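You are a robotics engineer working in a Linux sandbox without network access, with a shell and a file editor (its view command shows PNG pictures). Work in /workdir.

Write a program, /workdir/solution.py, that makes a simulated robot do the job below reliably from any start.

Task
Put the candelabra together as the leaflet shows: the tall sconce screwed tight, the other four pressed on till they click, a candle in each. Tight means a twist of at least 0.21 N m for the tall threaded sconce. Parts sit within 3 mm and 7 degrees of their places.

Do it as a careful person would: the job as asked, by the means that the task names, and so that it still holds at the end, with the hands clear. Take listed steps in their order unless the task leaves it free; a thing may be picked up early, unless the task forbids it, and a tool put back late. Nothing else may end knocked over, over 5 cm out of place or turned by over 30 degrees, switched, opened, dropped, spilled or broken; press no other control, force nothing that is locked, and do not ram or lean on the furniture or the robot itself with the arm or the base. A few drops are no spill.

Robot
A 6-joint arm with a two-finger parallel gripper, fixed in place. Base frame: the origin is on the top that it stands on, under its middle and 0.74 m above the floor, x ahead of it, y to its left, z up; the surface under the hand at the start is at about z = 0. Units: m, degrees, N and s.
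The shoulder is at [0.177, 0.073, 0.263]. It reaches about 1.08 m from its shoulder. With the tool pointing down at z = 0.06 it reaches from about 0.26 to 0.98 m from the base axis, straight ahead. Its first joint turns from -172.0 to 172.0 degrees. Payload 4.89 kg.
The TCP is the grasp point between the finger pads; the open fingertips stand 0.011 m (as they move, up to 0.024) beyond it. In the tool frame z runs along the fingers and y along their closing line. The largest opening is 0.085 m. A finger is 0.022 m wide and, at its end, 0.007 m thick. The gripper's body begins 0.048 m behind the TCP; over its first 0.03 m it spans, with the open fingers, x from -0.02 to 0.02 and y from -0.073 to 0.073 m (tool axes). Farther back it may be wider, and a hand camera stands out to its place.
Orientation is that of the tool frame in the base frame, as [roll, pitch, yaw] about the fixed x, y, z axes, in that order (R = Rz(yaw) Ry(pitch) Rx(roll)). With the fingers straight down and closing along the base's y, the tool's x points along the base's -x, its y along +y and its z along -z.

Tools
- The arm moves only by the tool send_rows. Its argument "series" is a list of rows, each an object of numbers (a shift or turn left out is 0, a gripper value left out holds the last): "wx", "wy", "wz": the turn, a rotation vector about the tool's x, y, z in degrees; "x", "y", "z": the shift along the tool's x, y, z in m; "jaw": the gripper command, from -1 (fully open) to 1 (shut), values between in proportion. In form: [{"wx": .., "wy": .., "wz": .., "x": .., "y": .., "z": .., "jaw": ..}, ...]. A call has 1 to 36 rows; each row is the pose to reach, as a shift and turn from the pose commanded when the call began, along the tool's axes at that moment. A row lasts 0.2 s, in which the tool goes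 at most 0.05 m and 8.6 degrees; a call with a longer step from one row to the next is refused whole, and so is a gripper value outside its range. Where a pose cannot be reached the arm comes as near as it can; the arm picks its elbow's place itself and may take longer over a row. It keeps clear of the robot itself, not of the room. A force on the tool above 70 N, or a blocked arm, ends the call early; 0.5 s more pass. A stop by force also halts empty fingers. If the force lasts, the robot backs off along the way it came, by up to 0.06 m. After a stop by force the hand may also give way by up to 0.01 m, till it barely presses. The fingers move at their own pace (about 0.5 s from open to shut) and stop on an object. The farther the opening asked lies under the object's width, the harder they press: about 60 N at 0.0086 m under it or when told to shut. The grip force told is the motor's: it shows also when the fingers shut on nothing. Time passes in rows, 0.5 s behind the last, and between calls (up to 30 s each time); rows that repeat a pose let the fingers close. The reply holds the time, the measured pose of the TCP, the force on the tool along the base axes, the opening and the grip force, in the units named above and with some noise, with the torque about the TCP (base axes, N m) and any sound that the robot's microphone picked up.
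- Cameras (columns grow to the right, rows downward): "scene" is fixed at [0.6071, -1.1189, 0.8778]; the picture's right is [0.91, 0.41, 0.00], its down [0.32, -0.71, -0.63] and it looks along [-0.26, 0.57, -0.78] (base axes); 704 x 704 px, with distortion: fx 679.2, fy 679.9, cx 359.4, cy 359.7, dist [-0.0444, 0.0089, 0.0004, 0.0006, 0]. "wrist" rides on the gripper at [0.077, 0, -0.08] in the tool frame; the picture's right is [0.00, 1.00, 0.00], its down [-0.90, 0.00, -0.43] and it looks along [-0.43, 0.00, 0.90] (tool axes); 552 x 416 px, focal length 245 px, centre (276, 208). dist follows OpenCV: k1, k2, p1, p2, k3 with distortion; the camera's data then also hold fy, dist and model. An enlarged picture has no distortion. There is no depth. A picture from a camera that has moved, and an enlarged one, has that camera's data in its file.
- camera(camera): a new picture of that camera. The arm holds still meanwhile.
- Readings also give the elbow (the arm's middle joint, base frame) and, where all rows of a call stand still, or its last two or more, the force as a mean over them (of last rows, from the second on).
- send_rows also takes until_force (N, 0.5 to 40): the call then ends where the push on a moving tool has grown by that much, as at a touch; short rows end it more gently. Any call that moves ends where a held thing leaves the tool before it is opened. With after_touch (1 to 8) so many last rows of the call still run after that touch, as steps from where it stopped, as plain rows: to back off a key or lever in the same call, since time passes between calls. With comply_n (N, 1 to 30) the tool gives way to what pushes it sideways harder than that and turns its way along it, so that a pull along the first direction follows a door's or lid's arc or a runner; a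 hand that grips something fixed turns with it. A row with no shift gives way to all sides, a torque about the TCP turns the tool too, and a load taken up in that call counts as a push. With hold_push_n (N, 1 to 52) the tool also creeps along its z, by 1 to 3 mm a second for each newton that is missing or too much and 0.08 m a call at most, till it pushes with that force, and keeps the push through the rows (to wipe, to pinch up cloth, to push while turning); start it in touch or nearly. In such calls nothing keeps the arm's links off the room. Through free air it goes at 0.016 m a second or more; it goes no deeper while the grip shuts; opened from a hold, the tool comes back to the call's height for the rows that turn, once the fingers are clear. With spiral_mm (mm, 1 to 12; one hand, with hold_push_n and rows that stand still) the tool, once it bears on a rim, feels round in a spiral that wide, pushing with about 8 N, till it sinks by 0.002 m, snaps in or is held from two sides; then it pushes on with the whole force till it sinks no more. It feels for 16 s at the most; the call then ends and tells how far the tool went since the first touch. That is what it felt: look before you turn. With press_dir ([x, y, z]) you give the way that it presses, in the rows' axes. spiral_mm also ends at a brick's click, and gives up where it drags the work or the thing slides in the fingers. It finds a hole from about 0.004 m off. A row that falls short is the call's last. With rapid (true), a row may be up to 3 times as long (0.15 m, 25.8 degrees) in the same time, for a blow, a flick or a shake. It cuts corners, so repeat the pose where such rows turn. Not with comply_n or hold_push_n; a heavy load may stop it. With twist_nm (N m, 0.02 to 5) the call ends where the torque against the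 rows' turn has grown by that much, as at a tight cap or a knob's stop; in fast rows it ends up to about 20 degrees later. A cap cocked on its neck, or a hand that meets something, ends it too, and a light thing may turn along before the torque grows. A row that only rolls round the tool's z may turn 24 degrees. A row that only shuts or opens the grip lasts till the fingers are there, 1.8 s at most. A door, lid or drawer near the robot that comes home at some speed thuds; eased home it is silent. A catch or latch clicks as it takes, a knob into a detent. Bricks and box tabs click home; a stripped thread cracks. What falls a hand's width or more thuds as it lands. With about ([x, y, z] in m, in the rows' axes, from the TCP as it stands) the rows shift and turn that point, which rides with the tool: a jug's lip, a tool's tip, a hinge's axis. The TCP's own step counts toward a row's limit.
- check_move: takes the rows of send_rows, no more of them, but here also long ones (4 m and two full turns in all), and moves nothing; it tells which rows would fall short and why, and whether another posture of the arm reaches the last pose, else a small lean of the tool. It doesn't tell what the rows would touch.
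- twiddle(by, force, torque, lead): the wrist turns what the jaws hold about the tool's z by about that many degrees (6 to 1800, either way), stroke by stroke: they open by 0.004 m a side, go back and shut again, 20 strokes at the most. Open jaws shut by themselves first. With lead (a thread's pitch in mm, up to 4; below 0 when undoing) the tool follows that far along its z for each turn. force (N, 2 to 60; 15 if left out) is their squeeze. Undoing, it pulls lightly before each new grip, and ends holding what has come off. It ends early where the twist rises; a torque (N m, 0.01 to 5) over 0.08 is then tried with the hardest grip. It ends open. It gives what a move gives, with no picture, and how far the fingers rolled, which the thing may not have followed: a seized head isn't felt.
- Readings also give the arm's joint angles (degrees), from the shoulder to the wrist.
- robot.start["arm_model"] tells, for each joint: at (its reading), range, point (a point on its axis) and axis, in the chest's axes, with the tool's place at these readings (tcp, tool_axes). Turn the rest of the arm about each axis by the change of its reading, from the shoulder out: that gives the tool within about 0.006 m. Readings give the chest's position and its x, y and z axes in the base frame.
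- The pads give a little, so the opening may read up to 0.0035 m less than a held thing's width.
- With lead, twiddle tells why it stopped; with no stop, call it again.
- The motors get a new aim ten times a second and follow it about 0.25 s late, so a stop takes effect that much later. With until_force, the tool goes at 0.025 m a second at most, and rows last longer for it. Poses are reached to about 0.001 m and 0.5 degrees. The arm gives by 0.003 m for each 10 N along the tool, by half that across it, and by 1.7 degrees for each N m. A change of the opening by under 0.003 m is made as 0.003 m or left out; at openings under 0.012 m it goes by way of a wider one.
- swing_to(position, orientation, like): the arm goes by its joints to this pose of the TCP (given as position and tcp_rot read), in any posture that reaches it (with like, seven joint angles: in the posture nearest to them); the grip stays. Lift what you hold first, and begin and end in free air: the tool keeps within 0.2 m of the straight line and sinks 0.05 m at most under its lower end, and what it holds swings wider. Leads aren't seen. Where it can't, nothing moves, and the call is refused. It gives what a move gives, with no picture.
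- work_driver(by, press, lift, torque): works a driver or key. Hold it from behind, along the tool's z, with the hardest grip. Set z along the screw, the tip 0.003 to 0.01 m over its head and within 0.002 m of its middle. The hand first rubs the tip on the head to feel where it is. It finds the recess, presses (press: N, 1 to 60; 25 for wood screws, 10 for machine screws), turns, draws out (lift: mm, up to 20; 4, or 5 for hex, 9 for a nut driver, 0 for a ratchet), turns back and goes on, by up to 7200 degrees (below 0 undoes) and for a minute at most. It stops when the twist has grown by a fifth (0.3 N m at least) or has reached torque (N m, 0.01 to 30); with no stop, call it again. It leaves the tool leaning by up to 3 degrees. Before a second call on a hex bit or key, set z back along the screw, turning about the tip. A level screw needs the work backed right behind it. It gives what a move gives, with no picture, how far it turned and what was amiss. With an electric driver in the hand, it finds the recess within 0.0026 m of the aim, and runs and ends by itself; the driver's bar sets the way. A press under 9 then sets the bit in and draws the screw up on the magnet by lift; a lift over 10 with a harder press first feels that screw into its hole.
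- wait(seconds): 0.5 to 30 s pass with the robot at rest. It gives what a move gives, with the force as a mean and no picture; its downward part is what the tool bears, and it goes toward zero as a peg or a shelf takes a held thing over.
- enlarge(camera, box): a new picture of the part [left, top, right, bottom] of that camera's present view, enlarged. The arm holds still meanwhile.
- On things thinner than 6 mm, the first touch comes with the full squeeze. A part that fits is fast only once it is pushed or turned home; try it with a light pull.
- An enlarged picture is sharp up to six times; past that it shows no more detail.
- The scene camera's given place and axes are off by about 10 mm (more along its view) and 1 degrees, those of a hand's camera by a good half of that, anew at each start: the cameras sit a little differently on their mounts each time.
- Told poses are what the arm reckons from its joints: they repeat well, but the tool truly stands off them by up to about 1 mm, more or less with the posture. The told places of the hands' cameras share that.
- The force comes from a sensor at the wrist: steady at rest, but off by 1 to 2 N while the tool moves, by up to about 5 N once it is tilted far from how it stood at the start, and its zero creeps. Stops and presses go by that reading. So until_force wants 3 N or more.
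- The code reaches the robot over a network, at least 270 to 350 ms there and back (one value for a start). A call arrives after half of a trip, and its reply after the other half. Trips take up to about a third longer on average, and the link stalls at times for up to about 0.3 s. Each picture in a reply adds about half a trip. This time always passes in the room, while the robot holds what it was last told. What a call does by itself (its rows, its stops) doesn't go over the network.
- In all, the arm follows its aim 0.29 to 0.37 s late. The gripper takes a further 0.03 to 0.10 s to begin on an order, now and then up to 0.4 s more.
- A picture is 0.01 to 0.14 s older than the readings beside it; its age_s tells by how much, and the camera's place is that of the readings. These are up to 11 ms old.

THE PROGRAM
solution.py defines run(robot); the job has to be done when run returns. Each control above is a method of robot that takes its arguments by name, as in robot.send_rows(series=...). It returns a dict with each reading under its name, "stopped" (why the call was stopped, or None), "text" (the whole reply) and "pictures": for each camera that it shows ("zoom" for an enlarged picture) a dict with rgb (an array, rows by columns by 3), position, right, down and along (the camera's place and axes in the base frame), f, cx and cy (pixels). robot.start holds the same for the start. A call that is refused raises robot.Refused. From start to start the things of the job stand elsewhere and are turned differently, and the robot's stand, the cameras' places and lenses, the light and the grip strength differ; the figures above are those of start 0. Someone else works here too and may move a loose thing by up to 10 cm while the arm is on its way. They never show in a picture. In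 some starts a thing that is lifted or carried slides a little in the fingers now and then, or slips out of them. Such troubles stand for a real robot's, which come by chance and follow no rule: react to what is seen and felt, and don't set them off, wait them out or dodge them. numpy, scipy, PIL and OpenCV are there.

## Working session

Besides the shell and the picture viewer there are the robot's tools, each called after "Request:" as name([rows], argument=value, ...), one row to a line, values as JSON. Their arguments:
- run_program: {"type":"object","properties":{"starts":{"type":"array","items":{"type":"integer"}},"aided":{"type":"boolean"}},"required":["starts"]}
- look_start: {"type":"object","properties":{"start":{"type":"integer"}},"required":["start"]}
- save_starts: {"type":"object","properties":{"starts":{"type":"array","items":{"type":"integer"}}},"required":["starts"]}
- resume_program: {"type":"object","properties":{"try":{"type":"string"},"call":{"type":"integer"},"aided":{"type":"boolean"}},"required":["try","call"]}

Start 0 reads:
time_s: 0.0
position: [0.4732, -0.4133, 0.2765]
tcp_rot: [-180.0, 0.0, -179.9]
ft_force: [0.0, 0.0, 0.0]
torque: [0.0, 0.0, 0.0]
width: 0.0851
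grasp_force: 0.0
joint angles: [-58.3, 14.9, 0.0, 98.5, 113.3, 90.0, -58.3]
elbow: [0.123, -0.089, 0.6741]
chest position: [-0.0, -0.0002, 0.263]
chest axes: [[1.0, 0.0, 0.0], [0.0, 1.0, 0.0], [0.0, 0.0, 1.0]]
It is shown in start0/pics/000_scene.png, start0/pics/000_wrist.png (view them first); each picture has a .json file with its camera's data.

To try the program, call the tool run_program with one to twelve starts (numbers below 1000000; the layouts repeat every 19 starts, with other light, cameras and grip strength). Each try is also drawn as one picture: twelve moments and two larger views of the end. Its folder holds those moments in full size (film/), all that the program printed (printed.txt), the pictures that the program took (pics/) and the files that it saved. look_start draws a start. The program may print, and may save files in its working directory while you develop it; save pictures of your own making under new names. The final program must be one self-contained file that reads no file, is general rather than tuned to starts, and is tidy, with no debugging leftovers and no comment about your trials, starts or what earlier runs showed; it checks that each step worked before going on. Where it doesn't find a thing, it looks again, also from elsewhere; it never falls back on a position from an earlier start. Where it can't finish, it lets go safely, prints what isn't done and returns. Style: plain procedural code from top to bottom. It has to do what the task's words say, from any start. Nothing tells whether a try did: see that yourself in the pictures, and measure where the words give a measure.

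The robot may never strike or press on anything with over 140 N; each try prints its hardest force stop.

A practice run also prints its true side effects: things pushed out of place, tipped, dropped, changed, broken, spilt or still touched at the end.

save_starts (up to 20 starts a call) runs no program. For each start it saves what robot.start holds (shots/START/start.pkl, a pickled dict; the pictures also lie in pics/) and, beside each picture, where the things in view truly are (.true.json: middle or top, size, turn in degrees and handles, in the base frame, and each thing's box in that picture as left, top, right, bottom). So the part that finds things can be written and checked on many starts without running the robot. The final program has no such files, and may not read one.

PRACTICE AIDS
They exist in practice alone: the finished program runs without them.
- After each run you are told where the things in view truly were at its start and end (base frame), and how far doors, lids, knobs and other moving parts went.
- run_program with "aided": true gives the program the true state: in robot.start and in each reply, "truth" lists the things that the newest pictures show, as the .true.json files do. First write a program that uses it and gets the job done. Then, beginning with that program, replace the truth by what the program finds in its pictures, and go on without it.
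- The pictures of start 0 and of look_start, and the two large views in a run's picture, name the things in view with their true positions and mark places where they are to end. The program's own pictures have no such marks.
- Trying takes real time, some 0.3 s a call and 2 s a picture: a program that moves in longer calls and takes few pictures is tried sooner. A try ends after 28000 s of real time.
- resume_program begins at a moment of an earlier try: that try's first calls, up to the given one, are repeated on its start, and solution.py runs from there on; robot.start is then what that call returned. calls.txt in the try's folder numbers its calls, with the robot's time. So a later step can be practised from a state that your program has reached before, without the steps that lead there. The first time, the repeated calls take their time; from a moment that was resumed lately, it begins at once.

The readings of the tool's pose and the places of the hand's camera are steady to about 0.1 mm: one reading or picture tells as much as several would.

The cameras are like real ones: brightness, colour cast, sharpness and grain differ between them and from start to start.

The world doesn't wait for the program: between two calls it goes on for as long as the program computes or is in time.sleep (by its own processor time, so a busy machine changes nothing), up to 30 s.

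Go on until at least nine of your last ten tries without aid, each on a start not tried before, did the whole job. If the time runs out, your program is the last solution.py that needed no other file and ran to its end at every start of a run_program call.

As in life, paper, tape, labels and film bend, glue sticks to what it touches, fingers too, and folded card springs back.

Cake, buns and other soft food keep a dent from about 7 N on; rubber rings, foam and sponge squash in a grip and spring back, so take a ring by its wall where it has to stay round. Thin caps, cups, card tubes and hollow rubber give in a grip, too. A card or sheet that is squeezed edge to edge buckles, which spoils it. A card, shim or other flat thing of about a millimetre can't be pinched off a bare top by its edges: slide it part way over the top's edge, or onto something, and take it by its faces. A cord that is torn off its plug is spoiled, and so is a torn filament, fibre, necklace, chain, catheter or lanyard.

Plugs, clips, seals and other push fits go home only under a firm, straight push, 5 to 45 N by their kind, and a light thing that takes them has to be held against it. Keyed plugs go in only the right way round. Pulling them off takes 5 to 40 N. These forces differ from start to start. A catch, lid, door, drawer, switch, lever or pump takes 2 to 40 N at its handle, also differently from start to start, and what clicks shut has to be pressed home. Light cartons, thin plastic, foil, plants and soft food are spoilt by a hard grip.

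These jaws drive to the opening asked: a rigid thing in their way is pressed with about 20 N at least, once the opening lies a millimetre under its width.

```bash
cd /workdir; ls -laR . | head -50; cat start0/pics/*.json; nproc; free -g; python3 -V; python3 -c "import cv2, scipy, numpy; print(cv2.__version__, scipy.__version__, numpy.__version__)"
```

```text
.:
total 16
drwxr-xr-x  4 agent agent 4096 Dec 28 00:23 .
drwxr-xr-x 22 root  root  4096 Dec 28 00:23 ..
drwxr-xr-x  2 agent agent 4096 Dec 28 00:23 pics
drwxr-xr-x  3 agent agent 4096 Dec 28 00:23 start0

./pics:
total 8
drwxr-xr-x 2 agent agent 4096 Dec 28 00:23 .
drwxr-xr-x 4 agent agent 4096 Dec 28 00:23 ..

./start0:
total 12
drwxr-xr-x 3 agent agent 4096 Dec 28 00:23 .
drwxr-xr-x 4 agent agent 4096 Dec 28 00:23 ..
drwxr-xr-x 2 agent agent 4096 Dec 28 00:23 pics

./start0/pics:
total 1012
drwxr-xr-x 2 agent agent   4096 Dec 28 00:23 .
drwxr-xr-x 3 agent agent   4096 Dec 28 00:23 ..
-rw-r--r-- 1 agent agent    274 Jan  1  1970 000_scene.json
-rw-r--r-- 1 agent agent 693154 Jan  1  1970 000_scene.png
-rw-r--r-- 1 agent agent    197 Jan  1  1970 000_wrist.json
-rw-r--r-- 1 agent agent 322616 Jan  1  1970 000_wrist.png
{"position": [0.6071, -1.1189, 0.8778], "right": [0.91, 0.4146, 0.0], "down": [0.3218, -0.7063, -0.6305], "along": [-0.2614, 0.5738, -0.7762], "f": 679.2, "cx": 359.4, "cy": 359.7, "fy": 679.9, "dist": [-0.0444, 0.0089, 0.0004, 0.0006, 0], "model": "radial", "age_s": 0.105}{"position": [0.3974, -0.4134, 0.356], "right": [-0.0005, 1.0, -0.0009], "down": [0.9028, 0.0009, 0.4299], "along": [0.4299, -0.0006, -0.9028], "f": 244.6, "cx": 276.0, "cy": 208.0, "age_s": 0.035}2
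               total        used        free      shared  buff/cache   available
Mem:               3           0           3           0           0           3
Swap:              0           0           0
Python 3.13.15
4.12.0 1.16.1 2.3.5
```

View /workdir/start0/pics/000_scene.png

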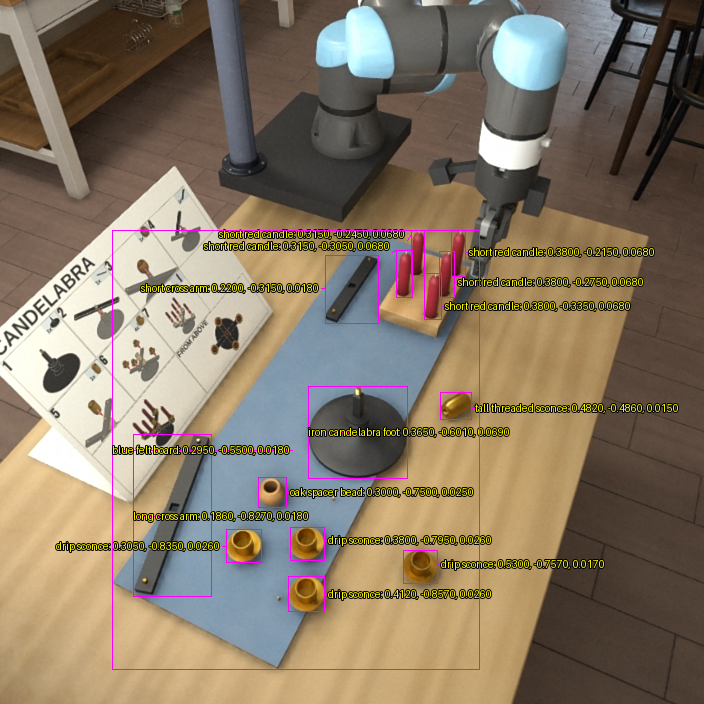

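View /workdir/start0/pics/000_wrist.png

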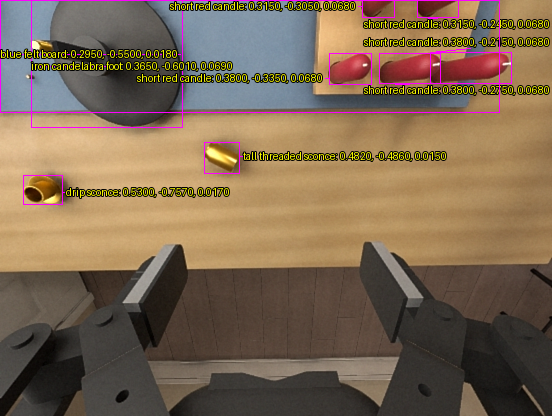

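Request:
save_starts(starts=[0,1,2,3,4,5,6,7,8,9,10,11,12,13,14,15,16,17,18])

```text
shots/0: start.pkl, pics/000_scene.true.json, pics/000_wrist.true.json
shots/1: start.pkl, pics/000_scene.true.json, pics/000_wrist.true.json
shots/2: start.pkl, pics/000_scene.true.json, pics/000_wrist.true.json
shots/3: start.pkl, pics/000_scene.true.json, pics/000_wrist.true.json
shots/4: start.pkl, pics/000_scene.true.json, pics/000_wrist.true.json
shots/5: start.pkl, pics/000_scene.true.json, pics/000_wrist.true.json
shots/6: start.pkl, pics/000_scene.true.json, pics/000_wrist.true.json
shots/7: start.pkl, pics/000_scene.true.json, pics/000_wrist.true.json
shots/8: start.pkl, pics/000_scene.true.json, pics/000_wrist.true.json
shots/9: start.pkl, pics/000_scene.true.json, pics/000_wrist.true.json
shots/10: start.pkl, pics/000_scene.true.json, pics/000_wrist.true.json
shots/11: start.pkl, pics/000_scene.true.json, pics/000_wrist.true.json
shots/12: start.pkl, pics/000_scene.true.json, pics/000_wrist.true.json
shots/13: start.pkl, pics/000_scene.true.json, pics/000_wrist.true.json
shots/14: start.pkl, pics/000_scene.true.json, pics/000_wrist.true.json
shots/15: start.pkl, pics/000_scene.true.json, pics/000_wrist.true.json
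shots/16: start.pkl, pics/000_scene.true.json, pics/000_wrist.true.json
shots/17: start.pkl, pics/000_scene.true.json, pics/000_wrist.true.json
shots/18: start.pkl, pics/000_scene.true.json, pics/000_wrist.true.json
```

Request:
look_start(start=1)

```text
time_s: 0.0
position: [-0.0138, -0.5553, 0.2914]
tcp_rot: [-180.0, 0.0, -180.0]
ft_force: [0.0, 0.0, 0.0]
torque: [0.0, 0.0, 0.0]
width: 0.0852
grasp_force: 0.0
joint angles: [-111.4, 10.9, 0.0, 101.1, 112.0, 90.0, -111.4]
elbow: [0.037, -0.078, 0.6799]
chest position: [-0.0001, 0.0001, 0.2631]
chest axes: [[1.0, 0.0, 0.0], [0.0, 1.0, 0.0], [0.0, 0.0, 1.0]]
pictures: runs/002_start1/pics/000_scene.png, runs/002_start1/pics/000_wrist.png
```

```bash
cd /workdir; ls -R shots/0 runs; cat shots/0/pics/000_scene.true.json; echo; python3 -c "
import pickle
s=pickle.load(open('shots/0/start.pkl','rb'))
for k,v in s.items():
    if k=='pictures':
        for c,p in v.items(): print(c,{a:(b.shape if a=='rgb' else b) for a,b in p.items()})
    else: print(k,repr(v))
"
```

```text
runs:
002_start1

runs/002_start1:
pics

runs/002_start1/pics:
000_scene.json
000_scene.png
000_wrist.json
000_wrist.png

shots/0:
pics
start.pkl

shots/0/pics:
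000_scene.json
000_scene.png
000_scene.true.json
000_wrist.json
000_wrist.png
000_wrist.true.json
{"time_s": 0.0, "things": [{"name": "iron candelabra foot", "centre": [0.365, -0.601, 0.069], "size": [0.15, 0.15, 0.12], "yaw": 89.0, "tilt": 0, "foot_top_z": [0.009, 0.129], "box": [308, 386, 407, 478]}, {"name": "long cross arm", "centre": [0.186, -0.827, 0.018], "size": [0.244, 0.024, 0.017], "yaw": 105.0, "tilt": 0, "foot_top_z": [0.009, 0.026], "box": [133, 434, 211, 596]}, {"name": "short red candle", "centre": [0.38, -0.335, 0.068], "size": [0.021, 0.021, 0.11], "yaw": 90.0, "tilt": 0, "foot_top_z": [0.013, 0.123], "box": [424, 273, 441, 319]}, {"name": "short red candle", "centre": [0.38, -0.275, 0.068], "size": [0.021, 0.021, 0.11], "yaw": 90.0, "tilt": 0, "foot_top_z": [0.013, 0.123], "box": [439, 251, 454, 297]}, {"name": "short cross arm", "centre": [0.22, -0.315, 0.018], "size": [0.176, 0.024, 0.017], "yaw": 90.0, "tilt": 0, "foot_top_z": [0.009, 0.026], "box": [325, 255, 378, 323]}, {"name": "short red candle", "centre": [0.38, -0.215, 0.068], "size": [0.021, 0.021, 0.11], "yaw": 90.0, "tilt": 0, "foot_top_z": [0.013, 0.123], "box": [451, 230, 465, 276]}, {"name": "short red candle", "centre": [0.315, -0.305, 0.068], "size": [0.021, 0.021, 0.11], "yaw": 90.0, "tilt": 0, "foot_top_z": [0.013, 0.123], "box": [396, 250, 412, 297]}, {"name": "oak spacer bead", "centre": [0.3, -0.75, 0.025], "size": [0.038, 0.038, 0.032], "yaw": 90.0, "tilt": 0, "foot_top_z": [0.009, 0.041], "box": [258, 477, 286, 507]}, {"name": "short red candle", "centre": [0.315, -0.245, 0.068], "size": [0.021, 0.021, 0.11], "yaw": 90.0, "tilt": 0, "foot_top_z": [0.013, 0.123], "box": [411, 230, 424, 275]}, {"name": "drip sconce", "centre": [0.305, -0.835, 0.026], "size": [0.045, 0.045, 0.033],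 "yaw": 90.0, "tilt": 0, "foot_top_z": [0.009, 0.042], "box": [226, 529, 261, 562]}, {"name": "drip sconce", "centre": [0.412, -0.857, 0.026], "size": [0.045, 0.045, 0.033], "yaw": 12.0, "tilt": 0, "foot_top_z": [0.009, 0.042], "box": [288, 576, 324, 611]}, {"name": "drip sconce", "centre": [0.38, -0.795, 0.026], "size": [0.045, 0.045, 0.033], "yaw": 90.0, "tilt": 0, "foot_top_z": [0.009, 0.042], "box": [290, 527, 324, 560]}, {"name": "drip sconce", "centre": [0.53, -0.757, 0.017], "size": [0.045, 0.045, 0.033], "yaw": 161.0, "tilt": 0, "foot_top_z": [0.0, 0.033], "box": [403, 550, 437, 583]}, {"name": "tall threaded sconce", "centre": [0.482, -0.486, 0.015], "size": [0.029, 0.029, 0.042], "yaw": 151.0, "tilt": 90, "foot_top_z": [-0.006, 0.035], "box": [440, 392, 471, 419]}, {"name": "blue felt board", "centre": [0.295, -0.55, 0.018], "size": [0.8, 0.25, 0.035], "yaw": 90.0, "tilt": 0, "foot_top_z": [0.0, 0.035], "box": [112, 230, 479, 669]}]}
stopped None
text 'time_s: 0.0\nposition: [0.4732, -0.4133, 0.2765]\ntcp_rot: [-180.0, 0.0, -179.9]\nft_force: [0.0, 0.0, 0.0]\ntorque: [0.0, 0.0, 0.0]\nwidth: 0.0851\ngrasp_force: 0.0\njoint angles: [-58.3, 14.9, 0.0, 98.5, 113.3, 90.0, -58.3]\nelbow: [0.123, -0.089, 0.6741]\nchest position: [-0.0, -0.0002, 0.263]\nchest axes: [[1.0, 0.0, 0.0], [0.0, 1.0, 0.0], [0.0, 0.0, 1.0]]'
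time_s 0.0
position [0.4732, -0.4133, 0.2765]
tcp_rot [-180.0, 0.0, -179.9]
ft_force [0.0, 0.0, 0.0]
torque [0.0, 0.0, 0.0]
width 0.0851
grasp_force 0.0
joint angles [-58.3, 14.9, 0.0, 98.5, 113.3, 90.0, -58.3]
elbow [0.123, -0.089, 0.6741]
chest position [-0.0, -0.0002, 0.263]
chest axes [[1.0, 0.0, 0.0], [0.0, 1.0, 0.0], [0.0, 0.0, 1.0]]
scene {'position': array([ 0.6071, -1.1189,  0.8778]), 'right': array([0.91  , 0.4146, 0.    ]), 'down': array([ 0.3218, -0.7063, -0.6305]), 'along': array([-0.2614,  0.5738, -0.7762]), 'f': 679.2, 'cx': 359.4, 'cy': 359.7, 'fy': 679.9, 'dist': array([-0.0444,  0.0089,  0.0004,  0.0006,  0.    ]), 'model': 'radial', 'age_s': 0.105, 'rgb': (704, 704, 3)}
wrist {'position': array([ 0.3974, -0.4134,  0.356 ]), 'right': array([-5.e-04,  1.e+00, -9.e-04]), 'down': array([9.028e-01, 9.000e-04, 4.299e-01]), 'along': array([ 4.299e-01, -6.000e-04, -9.028e-01]), 'f': 244.6, 'cx': 276.0, 'cy': 208.0, 'age_s': 0.035, 'rgb': (416, 552, 3)}
arm_model {'at': [-58.26, 14.86, 0.0, 98.47, 113.34, 89.99, -58.32], 'range': [[-170.0, 170.0], [-95.0, 112.0], [0.0, 0.0], [2.0, 164.0], [-66.0, 273.0], [-170.0, 170.0], [-175.0, 175.0]], 'point': [[0.06, 0.0, 0.0], [0.1774, 0.0726, 0.0], [0.1774, 0.0726, 0.0], [0.1233, -0.089, 0.4108], [0.3126, -0.3951, 0.2556], [0.4207, -0.3283, 0.2556], [0.4733, -0.4134, 0.1556]], 'axis': [[0.0, 0.0, 1.0], [0.8505, 0.5261, 0.0], [0.0, 0.0, 0.0], [0.8505, 0.5261, 0.0], [-0.8505, -0.5261, 0.0], [-0.5261, 0.8505, -0.0001], [0.0002, 0.0, -1.0]], 'slides': [False, False, False, False, False, False, False], 'tcp': [0.4733, -0.4134, 0.0136], 'tool_axes': [[-1.0, -0.001, -0.0002], [-0.001, 1.0, 0.0], [0.0002, 0.0, -1.0]]}
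```

View /workdir/runs/002_start1/pics/000_scene.png

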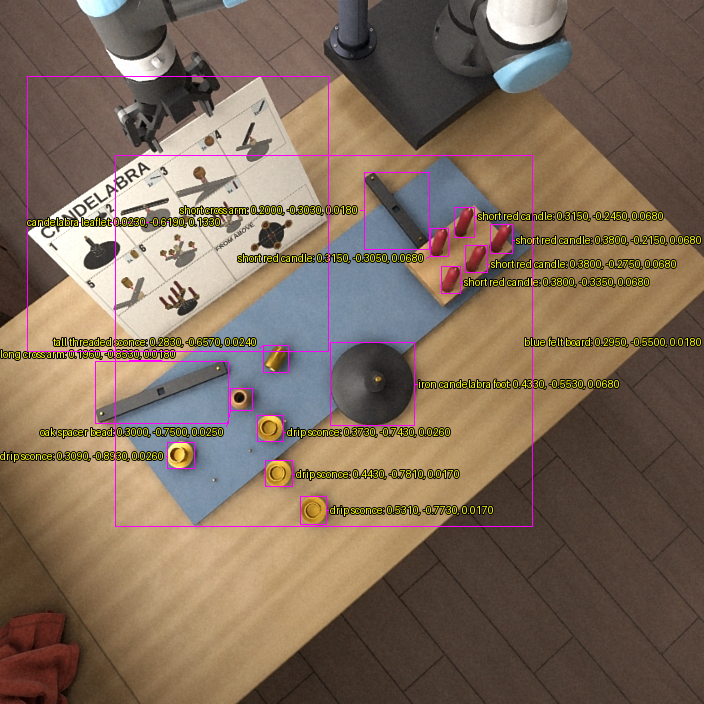

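```bash
cd /workdir; mkdir -p tmp; cat > tmp/mont.py <<'E'
import pickle, numpy as np, cv2, json
from PIL import Image
ims=[]
for i in range(19):
    s=pickle.load(open(f'shots/{i}/start.pkl','rb'))
    p=s['pictures']['scene']
    im=p['rgb'].copy()
    cv2.putText(im,str(i),(10,40),0,1.3,(255,255,0),3)
    ims.append(im)
    print(i,s['position'],s['tcp_rot'],p['position'],p['along'],p['f'],im.shape, s['pictures']['wrist']['f'],s['pictures']['wrist']['rgb'].shape, s['chest position'], s['joint angles'])
ims.append(np.zeros_like(ims[0]))
for k in range(5):
    g=[cv2.resize(x,(704,704)) for x in ims[4*k:4*k+4]]
    Image.fromarray(np.vstack([np.hstack(g[:2]),np.hstack(g[2:])])).save(f'tmp/m{k}.png')
E
python3 tmp/mont.py
python3 - <<'E'
import json,collections
d=collections.defaultdict(list)
for i in range(19):
    seen={}
    for c in ['scene','wrist']:
        for t in json.load(open(f'/workdir/shots/{i}/pics/000_{c}.true.json'))['things']:
            seen[(t['name'],tuple(t['centre']))]=t
    for t in seen.values(): d[t['name']].append((i,t['centre'],t['size'],t['yaw'],t['tilt'],t['foot_top_z']))
for k,v in d.items():
    print(k)
    if 'candle' in k and 'candel' not in k:
        print(collections.Counter((tuple(x[1]),tuple(x[2])) for x in v)); continue
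    for x in v: print('  ',*x)
E
```

```text
0 [0.4732, -0.4133, 0.2765] [-180.0, 0.0, -179.9] [ 0.6071 -1.1189  0.8778] [-0.2614  0.5738 -0.7762] 679.2 (704, 704, 3) 244.6 (416, 552, 3) [-0.0, -0.0002, 0.263] [-58.3, 14.9, 0.0, 98.5, 113.3, 90.0, -58.3]
1 [-0.0138, -0.5553, 0.2914] [-180.0, 0.0, -180.0] [ 0.5365 -0.6791  1.0585] [-0.1453  0.1227 -0.9817] 594.9 (704, 704, 3) 244.6 (416, 552, 3) [-0.0001, 0.0001, 0.2631] [-111.4, 10.9, 0.0, 101.1, 112.0, 90.0, -111.4]
2 [0.5774, -0.061, 0.2844] [-180.0, 0.0, 180.0] [0.9361 0.1176 1.0214] [-0.236   0.0028 -0.9718] 703.2 (704, 704, 3) 244.6 (416, 552, 3) [0.0, 0.0001, 0.263] [-21.6, 6.1, 0.0, 107.8, 113.9, 90.0, -21.6]
3 [0.5946, -0.2331, 0.2594] [180.0, 0.0, -180.0] [ 0.6013 -0.6473  1.0489] [-0.2899  0.1305 -0.9481] 642.9 (704, 704, 3) 244.6 (416, 552, 3) [-0.0, 0.0, 0.263] [-36.8, 15.7, 0.0, 100.2, 115.9, 90.1, -36.8]
4 [0.4681, -0.3556, 0.2801] [-179.8, 0.1, -179.9] [ 0.5221 -0.786   0.9769] [-0.1252  0.3027 -0.9448] 636.5 (704, 704, 3) 244.6 (416, 552, 3) [-0.0001, -0.0002, 0.2631] [-55.4, 9.0, 0.0, 105.3, 114.4, 90.0, -55.4]
5 [0.3676, -0.4638, 0.2798] [179.9, -0.1, 180.0] [ 0.4801 -1.0459  0.8974] [-0.2138  0.5102 -0.833 ] 693.0 (704, 704, 3) 244.6 (416, 552, 3) [-0.0001, -0.0, 0.2631] [-70.4, 11.1, 0.0, 102.6, 113.7, 90.0, -70.4]
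6 [0.4583, -0.3915, 0.3038] [-179.9, 0.0, -179.9] [0.7269 0.087  0.6766] [-0.4155 -0.679  -0.6052] 729.5 (704, 704, 3) 244.6 (416, 552, 3) [-0.0, 0.0, 0.2631] [-58.4, 10.1, 0.0, 100.2, 110.3, 90.0, -58.4]
7 [-0.0488, -0.5585, 0.3021] [180.0, 0.0, 179.8] [ 0.6925 -0.7605  1.3457] [-0.2811  0.1703 -0.9444] 825.8 (704, 704, 3) 244.6 (416, 552, 3) [0.0001, 0.0, 0.2628] [-114.6, 11.6, 0.0, 98.6, 110.2, 90.0, -114.4]
8 [0.1811, -0.4479, 0.2829] [-179.9, 0.0, -180.0] [ 0.5855 -0.7525  1.0268] [-0.1749  0.2114 -0.9616] 634.9 (704, 704, 3) 244.6 (416, 552, 3) [-0.0001, -0.0001, 0.2629] [-91.7, -1.7, 0.0, 116.2, 114.6, 90.0, -91.7]
9 [0.5455, -0.3315, 0.3573] [-180.0, 0.1, -179.9] [ 0.6673 -0.7134  0.997 ] [-0.2761  0.2067 -0.9386] 629.4 (704, 704, 3) 244.6 (416, 552, 3) [0.0001, -0.0001, 0.2631] [-47.5, 11.9, 0.0, 89.8, 101.8, 89.9, -47.6]
10 [0.332, -0.5051, 0.3366] [-180.0, 0.0, 180.0] [ 0.5916 -1.0687  0.8389] [-0.21    0.542  -0.8137] 628.1 (704, 704, 3) 244.6 (416, 552, 3) [0.0, 0.0001, 0.2631] [-75.2, 10.8, 0.0, 94.3, 105.0, 90.0, -75.2]
11 [0.4424, -0.2668, 0.3189] [180.0, 0.0, -180.0] [ 0.554  -0.6112  1.0682] [-0.3044  0.0786 -0.9493] 639.3 (704, 704, 3) 244.6 (416, 552, 3) [-0.0, 0.0002, 0.263] [-51.6, -3.3, 0.0, 112.1, 108.8, 90.0, -51.6]
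12 [0.0299, -0.5279, 0.3363] [-180.0, 0.0, 180.0] [ 0.6847 -1.1199  0.7579] [-0.3373  0.5905 -0.7332] 626.4 (704, 704, 3) 244.6 (416, 552, 3) [-0.0, -0.0, 0.2629] [-108.0, 4.7, 0.0, 101.4, 106.0, 90.0, -107.9]
13 [0.2607, -0.3518, 0.272] [-179.9, 0.0, 179.9] [ 0.5224 -0.7719  1.0171] [-0.1722  0.3192 -0.9319] 687.8 (704, 704, 3) 244.6 (416, 552, 3) [-0.0001, -0.0, 0.263] [-79.6, -9.8, 0.0, 125.2, 115.5, 90.0, -79.5]
14 [0.4543, -0.185, 0.3521] [-179.9, -0.1, 180.0] [ 0.6187 -0.3934  1.0321] [-0.1986 -0.1716 -0.965 ] 654.2 (704, 704, 3) 244.6 (416, 552, 3) [-0.0001, -0.0001, 0.263] [-43.0, -9.1, 0.0, 112.1, 103.0, 90.1, -43.0]
15 [0.2982, 0.3378, 0.3089] [179.9, 0.0, 179.9] [0.8187 0.0398 1.0686] [-0.1595  0.017  -0.9871] 547.3 (704, 704, 3) 244.6 (416, 552, 3) [0.0002, -0.0001, 0.263] [35.9, -10.7, 0.0, 120.1, 109.4, 90.0, 36.0]
16 [0.0827, -0.5973, 0.3363] [-180.0, 0.1, -180.0] [0.5496 0.1747 0.6   ] [-0.1834 -0.8099 -0.5572] 696.4 (704, 704, 3) 244.6 (416, 552, 3) [-0.0001, -0.0002, 0.2632] [-100.8, 14.0, 0.0, 90.3, 104.3, 89.9, -100.8]
17 [0.2124, -0.4315, 0.263] [-179.9, 0.0, -180.0] [ 0.7402 -1.1123  0.6824] [-0.4506  0.6278 -0.6347] 631.9 (704, 704, 3) 244.6 (416, 552, 3) [0.0001, -0.0003, 0.263] [-87.6, -1.3, 0.0, 119.1, 117.9, 90.0, -87.7]
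18 [0.2696, -0.4502, 0.2741] [-180.0, 0.0, -180.0] [ 0.6975 -0.7717  1.0311] [-0.3133  0.2331 -0.9206] 605.7 (704, 704, 3) 244.6 (416, 552, 3) [-0.0001, -0.0, 0.2632] [-80.7, 3.4, 0.0, 112.5, 115.9, 90.0, -80.7]
iron candelabra foot
   0 [0.365, -0.601, 0.069] [0.15, 0.15, 0.12] 89.0 0 [0.009, 0.129]
   1 [0.433, -0.553, 0.068] [0.15, 0.15, 0.12] 102.0 6 [-0.002, 0.138]
   2 [0.615, 0.163, 0.069] [0.15, 0.15, 0.12] 45.0 0 [0.009, 0.129]
   3 [0.422, -0.492, 0.065] [0.15, 0.15, 0.12] -15.0 4 [-0.001, 0.132]
   4 [0.306, -0.462, 0.069] [0.15, 0.15, 0.12] -99.0 0 [0.009, 0.129]
   5 [0.248, -0.582, 0.069] [0.15, 0.15, 0.12] -18.0 0 [0.009, 0.129]
   6 [0.376, -0.522, 0.069] [0.15, 0.15, 0.12] -71.0 0 [0.009, 0.129]
   7 [0.412, -0.564, 0.069] [0.15, 0.15, 0.12] -160.0 0 [0.009, 0.129]
   8 [0.313, -0.535, 0.069] [0.15, 0.15, 0.12] 7.0 0 [0.009, 0.129]
   9 [0.393, -0.571, 0.069] [0.15, 0.15, 0.12] -115.0 0 [0.009, 0.129]
   10 [0.336, -0.53, 0.069] [0.15, 0.15, 0.12] 108.0 0 [0.009, 0.129]
   11 [0.301, -0.537, 0.069] [0.15, 0.15, 0.12] 0.0 0 [0.009, 0.129]
   12 [0.32, -0.55, 0.069] [0.15, 0.15, 0.12] 90.0 0 [0.009, 0.129]
   13 [0.365, -0.402, 0.069] [0.15, 0.15, 0.12] 151.0 0 [0.009, 0.129]
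   14 [0.342, -0.573, 0.069] [0.15, 0.15, 0.12] 153.0 0 [0.009, 0.129]
   15 [0.621, 0.175, 0.069] [0.15, 0.15, 0.12] -140.0 0 [0.009, 0.129]
   16 [0.43, -0.538, 0.068] [0.15, 0.15, 0.12] -106.0 7 [-0.002, 0.138]
   17 [0.328, -0.506, 0.069] [0.15, 0.15, 0.12] 103.0 0 [0.009, 0.129]
   18 [0.41, -0.62, 0.069] [0.15, 0.15, 0.12] 91.0 0 [0.009, 0.129]
long cross arm
   0 [0.186, -0.827, 0.018] [0.244, 0.024, 0.017] 105.0 0 [0.009, 0.026]
   1 [0.196, -0.853, 0.018] [0.244, 0.024, 0.017] -108.0 0 [0.009, 0.026]
   2 [0.36, 0.088, 0.018] [0.244, 0.024, 0.017] -131.0 0 [0.009, 0.026]
   3 [0.151, -0.809, 0.018] [0.244, 0.024, 0.017] 91.0 0 [0.009, 0.026]
   4 [0.215, -0.72, 0.018] [0.244, 0.024, 0.017] 90.0 0 [0.009, 0.026]
   5 [0.087, -0.78, 0.018] [0.244, 0.024, 0.017] 106.0 0 [0.009, 0.026]
   6 [0.215, -0.77, 0.018] [0.244, 0.024, 0.017] 90.0 0 [0.009, 0.026]
   7 [0.2, -0.842, 0.018] [0.244, 0.024, 0.017] 93.0 0 [0.009, 0.026]
   8 [0.191, -0.782, 0.018] [0.244, 0.024, 0.017] -102.0 0 [0.009, 0.026]
   9 [0.215, -0.77, 0.018] [0.244, 0.024, 0.017] 90.0 0 [0.009, 0.026]
   10 [0.215, -0.77, 0.018] [0.244, 0.024, 0.017] 90.0 0 [0.009, 0.026]
   11 [0.104, -0.851, 0.018] [0.244, 0.024, 0.017] -113.0 0 [0.009, 0.026]
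   12 [0.177, -0.805, 0.018] [0.244, 0.024, 0.017] 89.0 0 [0.009, 0.026]
   13 [0.162, -0.71, 0.018] [0.244, 0.024, 0.017] 80.0 0 [0.009, 0.026]
   14 [0.196, -0.81, 0.018] [0.244, 0.024, 0.017] 86.0 0 [0.009, 0.026]
   15 [0.35, 0.076, 0.018] [0.244, 0.024, 0.017] -137.0 0 [0.009, 0.026]
   16 [0.212, -0.774, 0.018] [0.244, 0.024, 0.017] 90.0 0 [0.009, 0.026]
   17 [0.165, -0.77, 0.018] [0.244, 0.024, 0.017] 90.0 0 [0.009, 0.026]
   18 [0.171, -0.833, 0.018] [0.244, 0.024, 0.017] -89.0 0 [0.009, 0.026]
short red candle
Counter({((0.38, -0.335, 0.068), (0.021, 0.021, 0.11)): 9, ((0.38, -0.275, 0.068), (0.021, 0.021, 0.11)): 9, ((0.38, -0.215, 0.068), (0.021, 0.021, 0.11)): 9, ((0.315, -0.305, 0.068), (0.021, 0.021, 0.11)): 9, ((0.315, -0.245, 0.068), (0.021, 0.021, 0.11)): 9, ((0.81, 0.272, 0.068), (0.021, 0.021, 0.11)): 2, ((0.852, 0.315, 0.068), (0.021, 0.021, 0.11)): 2, ((0.894, 0.357, 0.068), (0.021, 0.021, 0.11)): 2, ((0.785, 0.339, 0.068), (0.021, 0.021, 0.11)): 2, ((0.827, 0.382, 0.068), (0.021, 0.021, 0.11)): 2, ((0.28, -0.335, 0.068), (0.021, 0.021, 0.11)): 2, ((0.28, -0.275, 0.068), (0.021, 0.021, 0.11)): 2, ((0.28, -0.215, 0.068), (0.021, 0.021, 0.11)): 2, ((0.215, -0.305, 0.068), (0.021, 0.021, 0.11)): 2, ((0.215, -0.245, 0.068), (0.021, 0.021, 0.11)): 2, ((0.325, -0.349, 0.068), (0.021, 0.021, 0.11)): 1, ((0.325, -0.289, 0.068), (0.021, 0.021, 0.11)): 1, ((0.325, -0.229, 0.068), (0.021, 0.021, 0.11)): 1, ((0.26, -0.319, 0.068), (0.021, 0.021, 0.11)): 1, ((0.26, -0.259, 0.068), (0.021, 0.021, 0.11)): 1, ((0.38, -0.285, 0.068), (0.021, 0.021, 0.11)): 1, ((0.38, -0.225, 0.068), (0.021, 0.021, 0.11)): 1, ((0.38, -0.165, 0.068), (0.021, 0.021, 0.11)): 1, ((0.315, -0.255, 0.068), (0.021, 0.021, 0.11)): 1, ((0.315, -0.195, 0.068), (0.021, 0.021, 0.11)): 1, ((0.379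, -0.352, 0.068), (0.021, 0.021, 0.11)): 1, ((0.379, -0.292, 0.068), (0.021, 0.021, 0.11)): 1, ((0.378, -0.232, 0.068), (0.021, 0.021, 0.11)): 1, ((0.314, -0.323, 0.068), (0.021, 0.021, 0.11)): 1, ((0.313, -0.263, 0.068), (0.021, 0.021, 0.11)): 1, ((0.33, -0.235, 0.068), (0.021, 0.021, 0.11)): 1, ((0.33, -0.175, 0.068), (0.021, 0.021, 0.11)): 1, ((0.33, -0.115, 0.068), (0.021, 0.021, 0.11)): 1, ((0.265, -0.205, 0.068), (0.021, 0.021, 0.11)): 1, ((0.265, -0.145, 0.068), (0.021, 0.021, 0.11)): 1, ((0.38, -0.34, 0.068), (0.021, 0.021, 0.11)): 1, ((0.38, -0.28, 0.068), (0.021, 0.021, 0.11)): 1, ((0.381, -0.22, 0.068), (0.021, 0.021, 0.11)): 1, ((0.315, -0.309, 0.068), (0.021, 0.021, 0.11)): 1, ((0.315, -0.249, 0.068), (0.021, 0.021, 0.11)): 1, ((0.33, -0.335, 0.068), (0.021, 0.021, 0.11)): 1, ((0.33, -0.275, 0.068), (0.021, 0.021, 0.11)): 1, ((0.33, -0.215, 0.068), (0.021, 0.021, 0.11)): 1, ((0.265, -0.305, 0.068), (0.021, 0.021, 0.11)): 1, ((0.265, -0.245, 0.068), (0.021, 0.021, 0.11)): 1})
short cross arm
   0 [0.22, -0.315, 0.018] [0.176, 0.024, 0.017] 90.0 0 [0.009, 0.026]
   1 [0.2, -0.303, 0.018] [0.176, 0.024, 0.017] -4.0 0 [0.009, 0.026]
   2 [0.711, 0.4, 0.018] [0.176, 0.024, 0.017] 45.0 0 [0.009, 0.026]
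   3 [0.165, -0.329, 0.018] [0.176, 0.024, 0.017] 90.0 0 [0.009, 0.026]
   4 [0.22, -0.265, 0.018] [0.176, 0.024, 0.017] 90.0 0 [0.009, 0.026]
   5 [0.12, -0.315, 0.018] [0.176, 0.024, 0.017] 90.0 0 [0.009, 0.026]
   6 [0.22, -0.315, 0.018] [0.176, 0.024, 0.017] 90.0 0 [0.009, 0.026]
   7 [0.219, -0.349, 0.018] [0.176, 0.024, 0.017] 87.0 0 [0.009, 0.026]
   8 [0.22, -0.315, 0.018] [0.176, 0.024, 0.017] 90.0 0 [0.009, 0.026]
   9 [0.22, -0.315, 0.018] [0.176, 0.024, 0.017] 90.0 0 [0.009, 0.026]
   10 [0.22, -0.315, 0.018] [0.176, 0.024, 0.017] 90.0 0 [0.009, 0.026]
   11 [0.12, -0.315, 0.018] [0.176, 0.024, 0.017] 90.0 0 [0.009, 0.026]
   12 [0.166, -0.279, 0.017] [0.176, 0.024, 0.017] -7.0 6 [0.0, 0.034]
   13 [0.17, -0.215, 0.018] [0.176, 0.024, 0.017] 90.0 0 [0.009, 0.026]
   14 [0.22, -0.315, 0.018] [0.176, 0.024, 0.017] 90.0 0 [0.009, 0.026]
   15 [0.711, 0.4, 0.018] [0.176, 0.024, 0.017] 45.0 0 [0.009, 0.026]
   16 [0.22, -0.319, 0.018] [0.176, 0.024, 0.017] 90.0 0 [0.009, 0.026]
   17 [0.17, -0.315, 0.018] [0.176, 0.024, 0.017] 90.0 0 [0.009, 0.026]
   18 [0.22, -0.315, 0.018] [0.176, 0.024, 0.017] 90.0 0 [0.009, 0.026]
oak spacer bead
   0 [0.3, -0.75, 0.025] [0.038, 0.038, 0.032] 90.0 0 [0.009, 0.041]
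   1 [0.3, -0.75, 0.025] [0.038, 0.038, 0.032] 90.0 0 [0.009, 0.041]
   2 [0.515, 0.081, 0.025] [0.038, 0.038, 0.032] -66.0 0 [0.009, 0.041]
   3 [0.269, -0.579, 0.025] [0.038, 0.038, 0.032] -109.0 0 [0.009, 0.041]
   4 [0.502, -0.715, 0.016] [0.038, 0.038, 0.032] 154.0 0 [0.0, 0.032]
   5 [0.2, -0.75, 0.025] [0.038, 0.038, 0.032] 90.0 0 [0.009, 0.041]
   6 [0.3, -0.75, 0.025] [0.038, 0.038, 0.032] 90.0 0 [0.009, 0.041]
   7 [0.32, -0.709, 0.025] [0.038, 0.038, 0.032] -144.0 0 [0.009, 0.041]
   8 [0.312, -0.693, 0.025] [0.038, 0.038, 0.032] -58.0 0 [0.009, 0.041]
   9 [0.327, -0.729, 0.025] [0.038, 0.038, 0.032] 11.0 0 [0.009, 0.041]
   10 [0.317, -0.695, 0.025] [0.038, 0.038, 0.032] -161.0 0 [0.009, 0.041]
   11 [0.2, -0.75, 0.025] [0.038, 0.038, 0.032] 90.0 0 [0.009, 0.041]
   12 [0.33, -0.746, 0.025] [0.038, 0.038, 0.032] -155.0 0 [0.009, 0.041]
   13 [0.25, -0.65, 0.025] [0.038, 0.038, 0.032] 90.0 0 [0.009, 0.041]
   14 [0.3, -0.75, 0.025] [0.038, 0.038, 0.032] 90.0 0 [0.009, 0.041]
   15 [0.621, -0.056, 0.016] [0.038, 0.038, 0.032] 118.0 180 [0.0, 0.032]
   16 [0.304, -0.687, 0.025] [0.038, 0.038, 0.032] 68.0 0 [0.009, 0.041]
   17 [0.356, -0.693, 0.025] [0.038, 0.038, 0.032] 41.0 0 [0.009, 0.041]
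   18 [0.3, -0.75, 0.025] [0.038, 0.038, 0.032] 90.0 0 [0.009, 0.041]
drip sconce
   0 [0.305, -0.835, 0.026] [0.045, 0.045, 0.033] 90.0 0 [0.009, 0.042]
   0 [0.412, -0.857, 0.026] [0.045, 0.045, 0.033] 12.0 0 [0.009, 0.042]
   0 [0.38, -0.795, 0.026] [0.045, 0.045, 0.033] 90.0 0 [0.009, 0.042]
   0 [0.53, -0.757, 0.017] [0.045, 0.045, 0.033] 161.0 0 [0.0, 0.033]
   1 [0.309, -0.893, 0.026] [0.045, 0.045, 0.033] 24.0 0 [0.009, 0.042]
   1 [0.531, -0.773, 0.017] [0.045, 0.045, 0.033] -59.0 0 [0.0, 0.033]
   1 [0.443, -0.781, 0.017] [0.045, 0.045, 0.033] 7.0 0 [0.0, 0.033]
   1 [0.373, -0.743, 0.026] [0.045, 0.045, 0.033] 124.0 0 [0.009, 0.042]
   2 [0.437, 0.006, 0.026] [0.045, 0.045, 0.033] 41.0 0 [0.009, 0.042]
   2 [0.45, -0.132, 0.026] [0.045, 0.045, 0.033] 150.0 0 [0.009, 0.042]
   2 [0.533, -0.085, 0.017] [0.045, 0.045, 0.033] 130.0 0 [0.0, 0.033]
   2 [0.541, 0.004, 0.026] [0.045, 0.045, 0.033] 45.0 0 [0.009, 0.042]
   3 [0.252, -0.849, 0.026] [0.045, 0.045, 0.033] 90.0 0 [0.009, 0.042]
   3 [0.327, -0.889, 0.026] [0.045, 0.045, 0.033] 90.0 0 [0.009, 0.042]
   3 [0.461, -0.776, 0.017] [0.045, 0.045, 0.033] 149.0 0 [0.0, 0.033]
   3 [0.336, -0.687, 0.026] [0.045, 0.045, 0.033] 14.0 0 [0.009, 0.042]
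   4 [0.301, -0.816, 0.026] [0.045, 0.045, 0.033] 99.0 0 [0.009, 0.042]
   4 [0.401, -0.826, 0.026] [0.045, 0.045, 0.033] -140.0 0 [0.009, 0.042]
   4 [0.38, -0.745, 0.026] [0.045, 0.045, 0.033] 90.0 0 [0.009, 0.042]
   4 [0.363, -0.595, 0.026] [0.045, 0.045, 0.033] -59.0 0 [0.009, 0.042]
   5 [0.204, -0.858, 0.026] [0.045, 0.045, 0.033] 161.0 0 [0.009, 0.042]
   5 [0.369, -0.875, 0.017] [0.045, 0.045, 0.033] 1.0 0 [0.0, 0.033]
   5 [0.278, -0.811, 0.026] [0.045, 0.045, 0.033] 90.0 0 [0.009, 0.042]
   5 [0.289, -0.731, 0.026] [0.045, 0.045, 0.033] 117.0 0 [0.009, 0.042]
   6 [0.32, -0.88, 0.026] [0.045, 0.045, 0.033] -129.0 0 [0.009, 0.042]
   6 [0.488, -0.883, 0.017] [0.045, 0.045, 0.033] 38.0 0 [0.0, 0.033]
   6 [0.38, -0.795, 0.026] [0.045, 0.045, 0.033] 90.0 0 [0.009, 0.042]
   6 [0.431, -0.667, 0.017] [0.045, 0.045, 0.033] 151.0 3 [-0.001, 0.035]
   7 [0.308, -0.853, 0.026] [0.045, 0.045, 0.033] 90.0 0 [0.009, 0.042]
   7 [0.384, -0.892, 0.026] [0.045, 0.045, 0.033] 90.0 0 [0.009, 0.042]
   7 [0.414, -0.807, 0.026] [0.045, 0.045, 0.033] -96.0 0 [0.009, 0.042]
   7 [0.412, -0.71, 0.026] [0.045, 0.045, 0.033] 10.0 0 [0.009, 0.042]
   8 [0.31, -0.872, 0.026] [0.045, 0.045, 0.033] 114.0 0 [0.009, 0.042]
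   8 [0.311, -0.794, 0.026] [0.045, 0.045, 0.033] -142.0 0 [0.009, 0.042]
   8 [0.562, -0.805, 0.017] [0.045, 0.045, 0.033] -48.0 0 [0.0, 0.033]
   8 [0.389, -0.678, 0.026] [0.045, 0.045, 0.033] 90.0 0 [0.009, 0.042]
   9 [0.305, -0.835, 0.026] [0.045, 0.045, 0.033] 90.0 0 [0.009, 0.042]
   9 [0.435, -0.865, 0.017] [0.045, 0.045, 0.033] 141.0 1 [0.0, 0.034]
   9 [0.38, -0.795, 0.026] [0.045, 0.045, 0.033] 90.0 0 [0.009, 0.042]
   9 [0.451, -0.748, 0.017] [0.045, 0.045, 0.033] 119.0 0 [0.0, 0.033]
   10 [0.308, -0.812, 0.026] [0.045, 0.045, 0.033] 9.0 0 [0.009, 0.042]
   10 [0.502, -0.898, 0.017] [0.045, 0.045, 0.033] -120.0 0 [0.0, 0.033]
   10 [0.433, -0.826, 0.017] [0.045, 0.045, 0.033] 177.0 2 [-0.001, 0.034]
   10 [0.414, -0.708, 0.026] [0.045, 0.045, 0.033] 67.0 0 [0.009, 0.042]
   11 [0.205, -0.835, 0.026] [0.045, 0.045, 0.033] 90.0 0 [0.009, 0.042]
   11 [0.301, -0.868, 0.026] [0.045, 0.045, 0.033] 126.0 0 [0.009, 0.042]
   11 [0.345, -0.78, 0.017] [0.045, 0.045, 0.033] 129.0 0 [0.0, 0.033]
   11 [0.196, -0.691, 0.026] [0.045, 0.045, 0.033] 89.0 0 [0.009, 0.042]
   12 [0.329, -0.871, 0.026] [0.045, 0.045, 0.033] 88.0 0 [0.009, 0.042]
   12 [0.496, -0.891, 0.017] [0.045, 0.045, 0.033] -78.0 0 [0.0, 0.033]
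   12 [0.412, -0.784, 0.026] [0.045, 0.045, 0.033] 61.0 0 [0.009, 0.042]
   12 [0.4, -0.667, 0.026] [0.045, 0.045, 0.033] 7.0 0 [0.009, 0.042]
   13 [0.252, -0.777, 0.026] [0.045, 0.045, 0.033] -39.0 0 [0.009, 0.042]
   13 [0.35, -0.79, 0.026] [0.045, 0.045, 0.033] 41.0 0 [0.009, 0.042]
   13 [0.396, -0.686, 0.017] [0.045, 0.045, 0.033] 48.0 0 [0.0, 0.033]
   13 [0.338, -0.568, 0.026] [0.045, 0.045, 0.033] -70.0 0 [0.009, 0.042]
   14 [0.308, -0.867, 0.026] [0.045, 0.045, 0.033] 118.0 0 [0.009, 0.042]
   14 [0.489, -0.864, 0.017] [0.045, 0.045, 0.033] -173.0 0 [0.0, 0.033]
   14 [0.506, -0.776, 0.017] [0.045, 0.045, 0.033] -106.0 0 [0.0, 0.033]
   14 [0.361, -0.737, 0.026] [0.045, 0.045, 0.033] -178.0 0 [0.009, 0.042]
   15 [0.449, -0.144, 0.026] [0.045, 0.045, 0.033] -125.0 0 [0.009, 0.042]
   15 [0.358, -0.066, 0.026] [0.045, 0.045, 0.033] -138.0 0 [0.009, 0.042]
   15 [0.506, -0.084, 0.026] [0.045, 0.045, 0.033] -87.0 0 [0.009, 0.042]
   15 [0.528, 0.079, 0.026] [0.045, 0.045, 0.033] -33.0 0 [0.009, 0.042]
   16 [0.298, -0.823, 0.026] [0.045, 0.045, 0.033] -134.0 0 [0.009, 0.042]
   16 [0.377, -0.88, 0.026] [0.045, 0.045, 0.033] 90.0 0 [0.009, 0.042]
   16 [0.432, -0.789, 0.019] [0.045, 0.045, 0.033] 38.0 40 [-0.012, 0.051]
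   16 [0.378, -0.72, 0.026] [0.045, 0.045, 0.033] 90.0 0 [0.009, 0.042]
   17 [0.252, -0.881, 0.026] [0.045, 0.045, 0.033] 164.0 0 [0.009, 0.042]
   17 [0.358, -0.88, 0.026] [0.045, 0.045, 0.033] -103.0 0 [0.009, 0.042]
   17 [0.278, -0.793, 0.026] [0.045, 0.045, 0.033] -68.0 0 [0.009, 0.042]
   17 [0.273, -0.687, 0.026] [0.045, 0.045, 0.033] -156.0 0 [0.009, 0.042]
   18 [0.302, -0.855, 0.026] [0.045, 0.045, 0.033] 144.0 0 [0.009, 0.042]
   18 [0.38, -0.875, 0.026] [0.045, 0.045, 0.033] 90.0 0 [0.009, 0.042]
   18 [0.38, -0.795, 0.026] [0.045, 0.045, 0.033] 90.0 0 [0.009, 0.042]
   18 [0.522, -0.752, 0.017] [0.045, 0.045, 0.033] 56.0 0 [0.0, 0.033]
tall threaded sconce
   0 [0.482, -0.486, 0.015] [0.029, 0.029, 0.042] 151.0 90 [-0.006, 0.035]
   1 [0.283, -0.657, 0.024] [0.029, 0.029, 0.042] 109.0 90 [0.009, 0.038]
   2 [0.813, 0.093, 0.015] [0.029, 0.029, 0.042] 135.0 90 [-0.006, 0.035]
   3 [0.424, -0.372, 0.015] [0.029, 0.029, 0.042] 168.0 90 [-0.006, 0.035]
   4 [0.474, -0.379, 0.015] [0.029, 0.029, 0.042] 8.0 90 [-0.001, 0.03]
   5 [0.34, -0.388, 0.018] [0.029, 0.029, 0.042] -2.0 73 [-0.002, 0.038]
   6 [0.231, -0.182, 0.024] [0.029, 0.029, 0.042] 83.0 90 [0.009, 0.038]
   7 [0.282, -0.512, 0.024] [0.029, 0.029, 0.042] 135.0 90 [0.009, 0.038]
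   8 [0.411, -0.378, 0.024] [0.029, 0.029, 0.042] 172.0 90 [0.009, 0.038]
   9 [0.237, -0.182, 0.024] [0.029, 0.029, 0.042] 42.0 90 [0.009, 0.038]
   10 [0.372, -0.391, 0.024] [0.029, 0.029, 0.042] -121.0 90 [0.009, 0.038]
   11 [0.18, -0.635, 0.024] [0.029, 0.029, 0.042] -41.0 90 [0.009, 0.038]
   12 [0.353, -0.408, 0.024] [0.029, 0.029, 0.042] 96.0 90 [0.009, 0.038]
   13 [0.213, -0.165, 0.024] [0.029, 0.029, 0.042] -55.0 90 [0.009, 0.038]
   14 [0.39, -0.421, 0.024] [0.029, 0.029, 0.042] -31.0 90 [0.009, 0.038]
   15 [0.78, 0.395, 0.024] [0.029, 0.029, 0.042] 23.0 90 [0.009, 0.038]
   16 [0.452, -0.343, 0.015] [0.029, 0.029, 0.042] 7.0 90 [-0.004, 0.033]
   17 [0.216, -0.236, 0.024] [0.029, 0.029, 0.042] -27.0 90 [0.009, 0.038]
   18 [0.417, -0.411, 0.024] [0.029, 0.029, 0.042] 169.0 90 [0.009, 0.038]
blue felt board
   0 [0.295, -0.55, 0.018] [0.8, 0.25, 0.035] 90.0 0 [0.0, 0.035]
   1 [0.295, -0.55, 0.018] [0.8, 0.25, 0.035] 90.0 0 [0.0, 0.035]
   2 [0.598, 0.18, 0.018] [0.8, 0.25, 0.035] 45.0 0 [0.0, 0.035]
   4 [0.295, -0.5, 0.018] [0.8, 0.25, 0.035] 90.0 0 [0.0, 0.035]
   5 [0.195, -0.55, 0.018] [0.8, 0.25, 0.035] 90.0 0 [0.0, 0.035]
   6 [0.295, -0.55, 0.018] [0.8, 0.25, 0.035] 90.0 0 [0.0, 0.035]
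   8 [0.295, -0.55, 0.018] [0.8, 0.25, 0.035] 90.0 0 [0.0, 0.035]
   10 [0.295, -0.55, 0.018] [0.8, 0.25, 0.035] 90.0 0 [0.0, 0.035]
   12 [0.295, -0.55, 0.018] [0.8, 0.25, 0.035] 90.0 0 [0.0, 0.035]
   13 [0.245, -0.45, 0.018] [0.8, 0.25, 0.035] 90.0 0 [0.0, 0.035]
   16 [0.294, -0.554, 0.018] [0.8, 0.25, 0.035] 90.0 0 [0.0, 0.035]
   17 [0.245, -0.55, 0.018] [0.8, 0.25, 0.035] 90.0 0 [0.0, 0.035]
   18 [0.295, -0.55, 0.018] [0.8, 0.25, 0.035] 90.0 0 [0.0, 0.035]
candelabra leaflet
   1 [0.023, -0.619, 0.133] [0.42, 0.193, 0.265] 88.0 0 [0.0, 0.265]
   7 [0.039, -0.612, 0.133] [0.42, 0.193, 0.265] 86.0 0 [0.0, 0.265]
   8 [0.02, -0.603, 0.133] [0.42, 0.193, 0.265] 91.0 0 [0.0, 0.265]
   10 [0.016, -0.542, 0.133] [0.42, 0.193, 0.265] 91.0 0 [0.0, 0.265]
   12 [0.025, -0.581, 0.133] [0.42, 0.193, 0.265] 90.0 0 [0.0, 0.265]
   13 [-0.005, -0.434, 0.133] [0.42, 0.193, 0.265] 87.0 0 [0.0, 0.265]
   15 [0.425, 0.399, 0.133] [0.42, 0.193, 0.265] 47.0 0 [0.0, 0.265]
   16 [0.017, -0.554, 0.133] [0.42, 0.193, 0.265] 91.0 0 [0.0, 0.265]
   17 [-0.021, -0.56, 0.133] [0.42, 0.193, 0.265] 93.0 0 [0.0, 0.265]
   18 [0.035, -0.616, 0.133] [0.42, 0.193, 0.265] 92.0 0 [0.0, 0.265]
```

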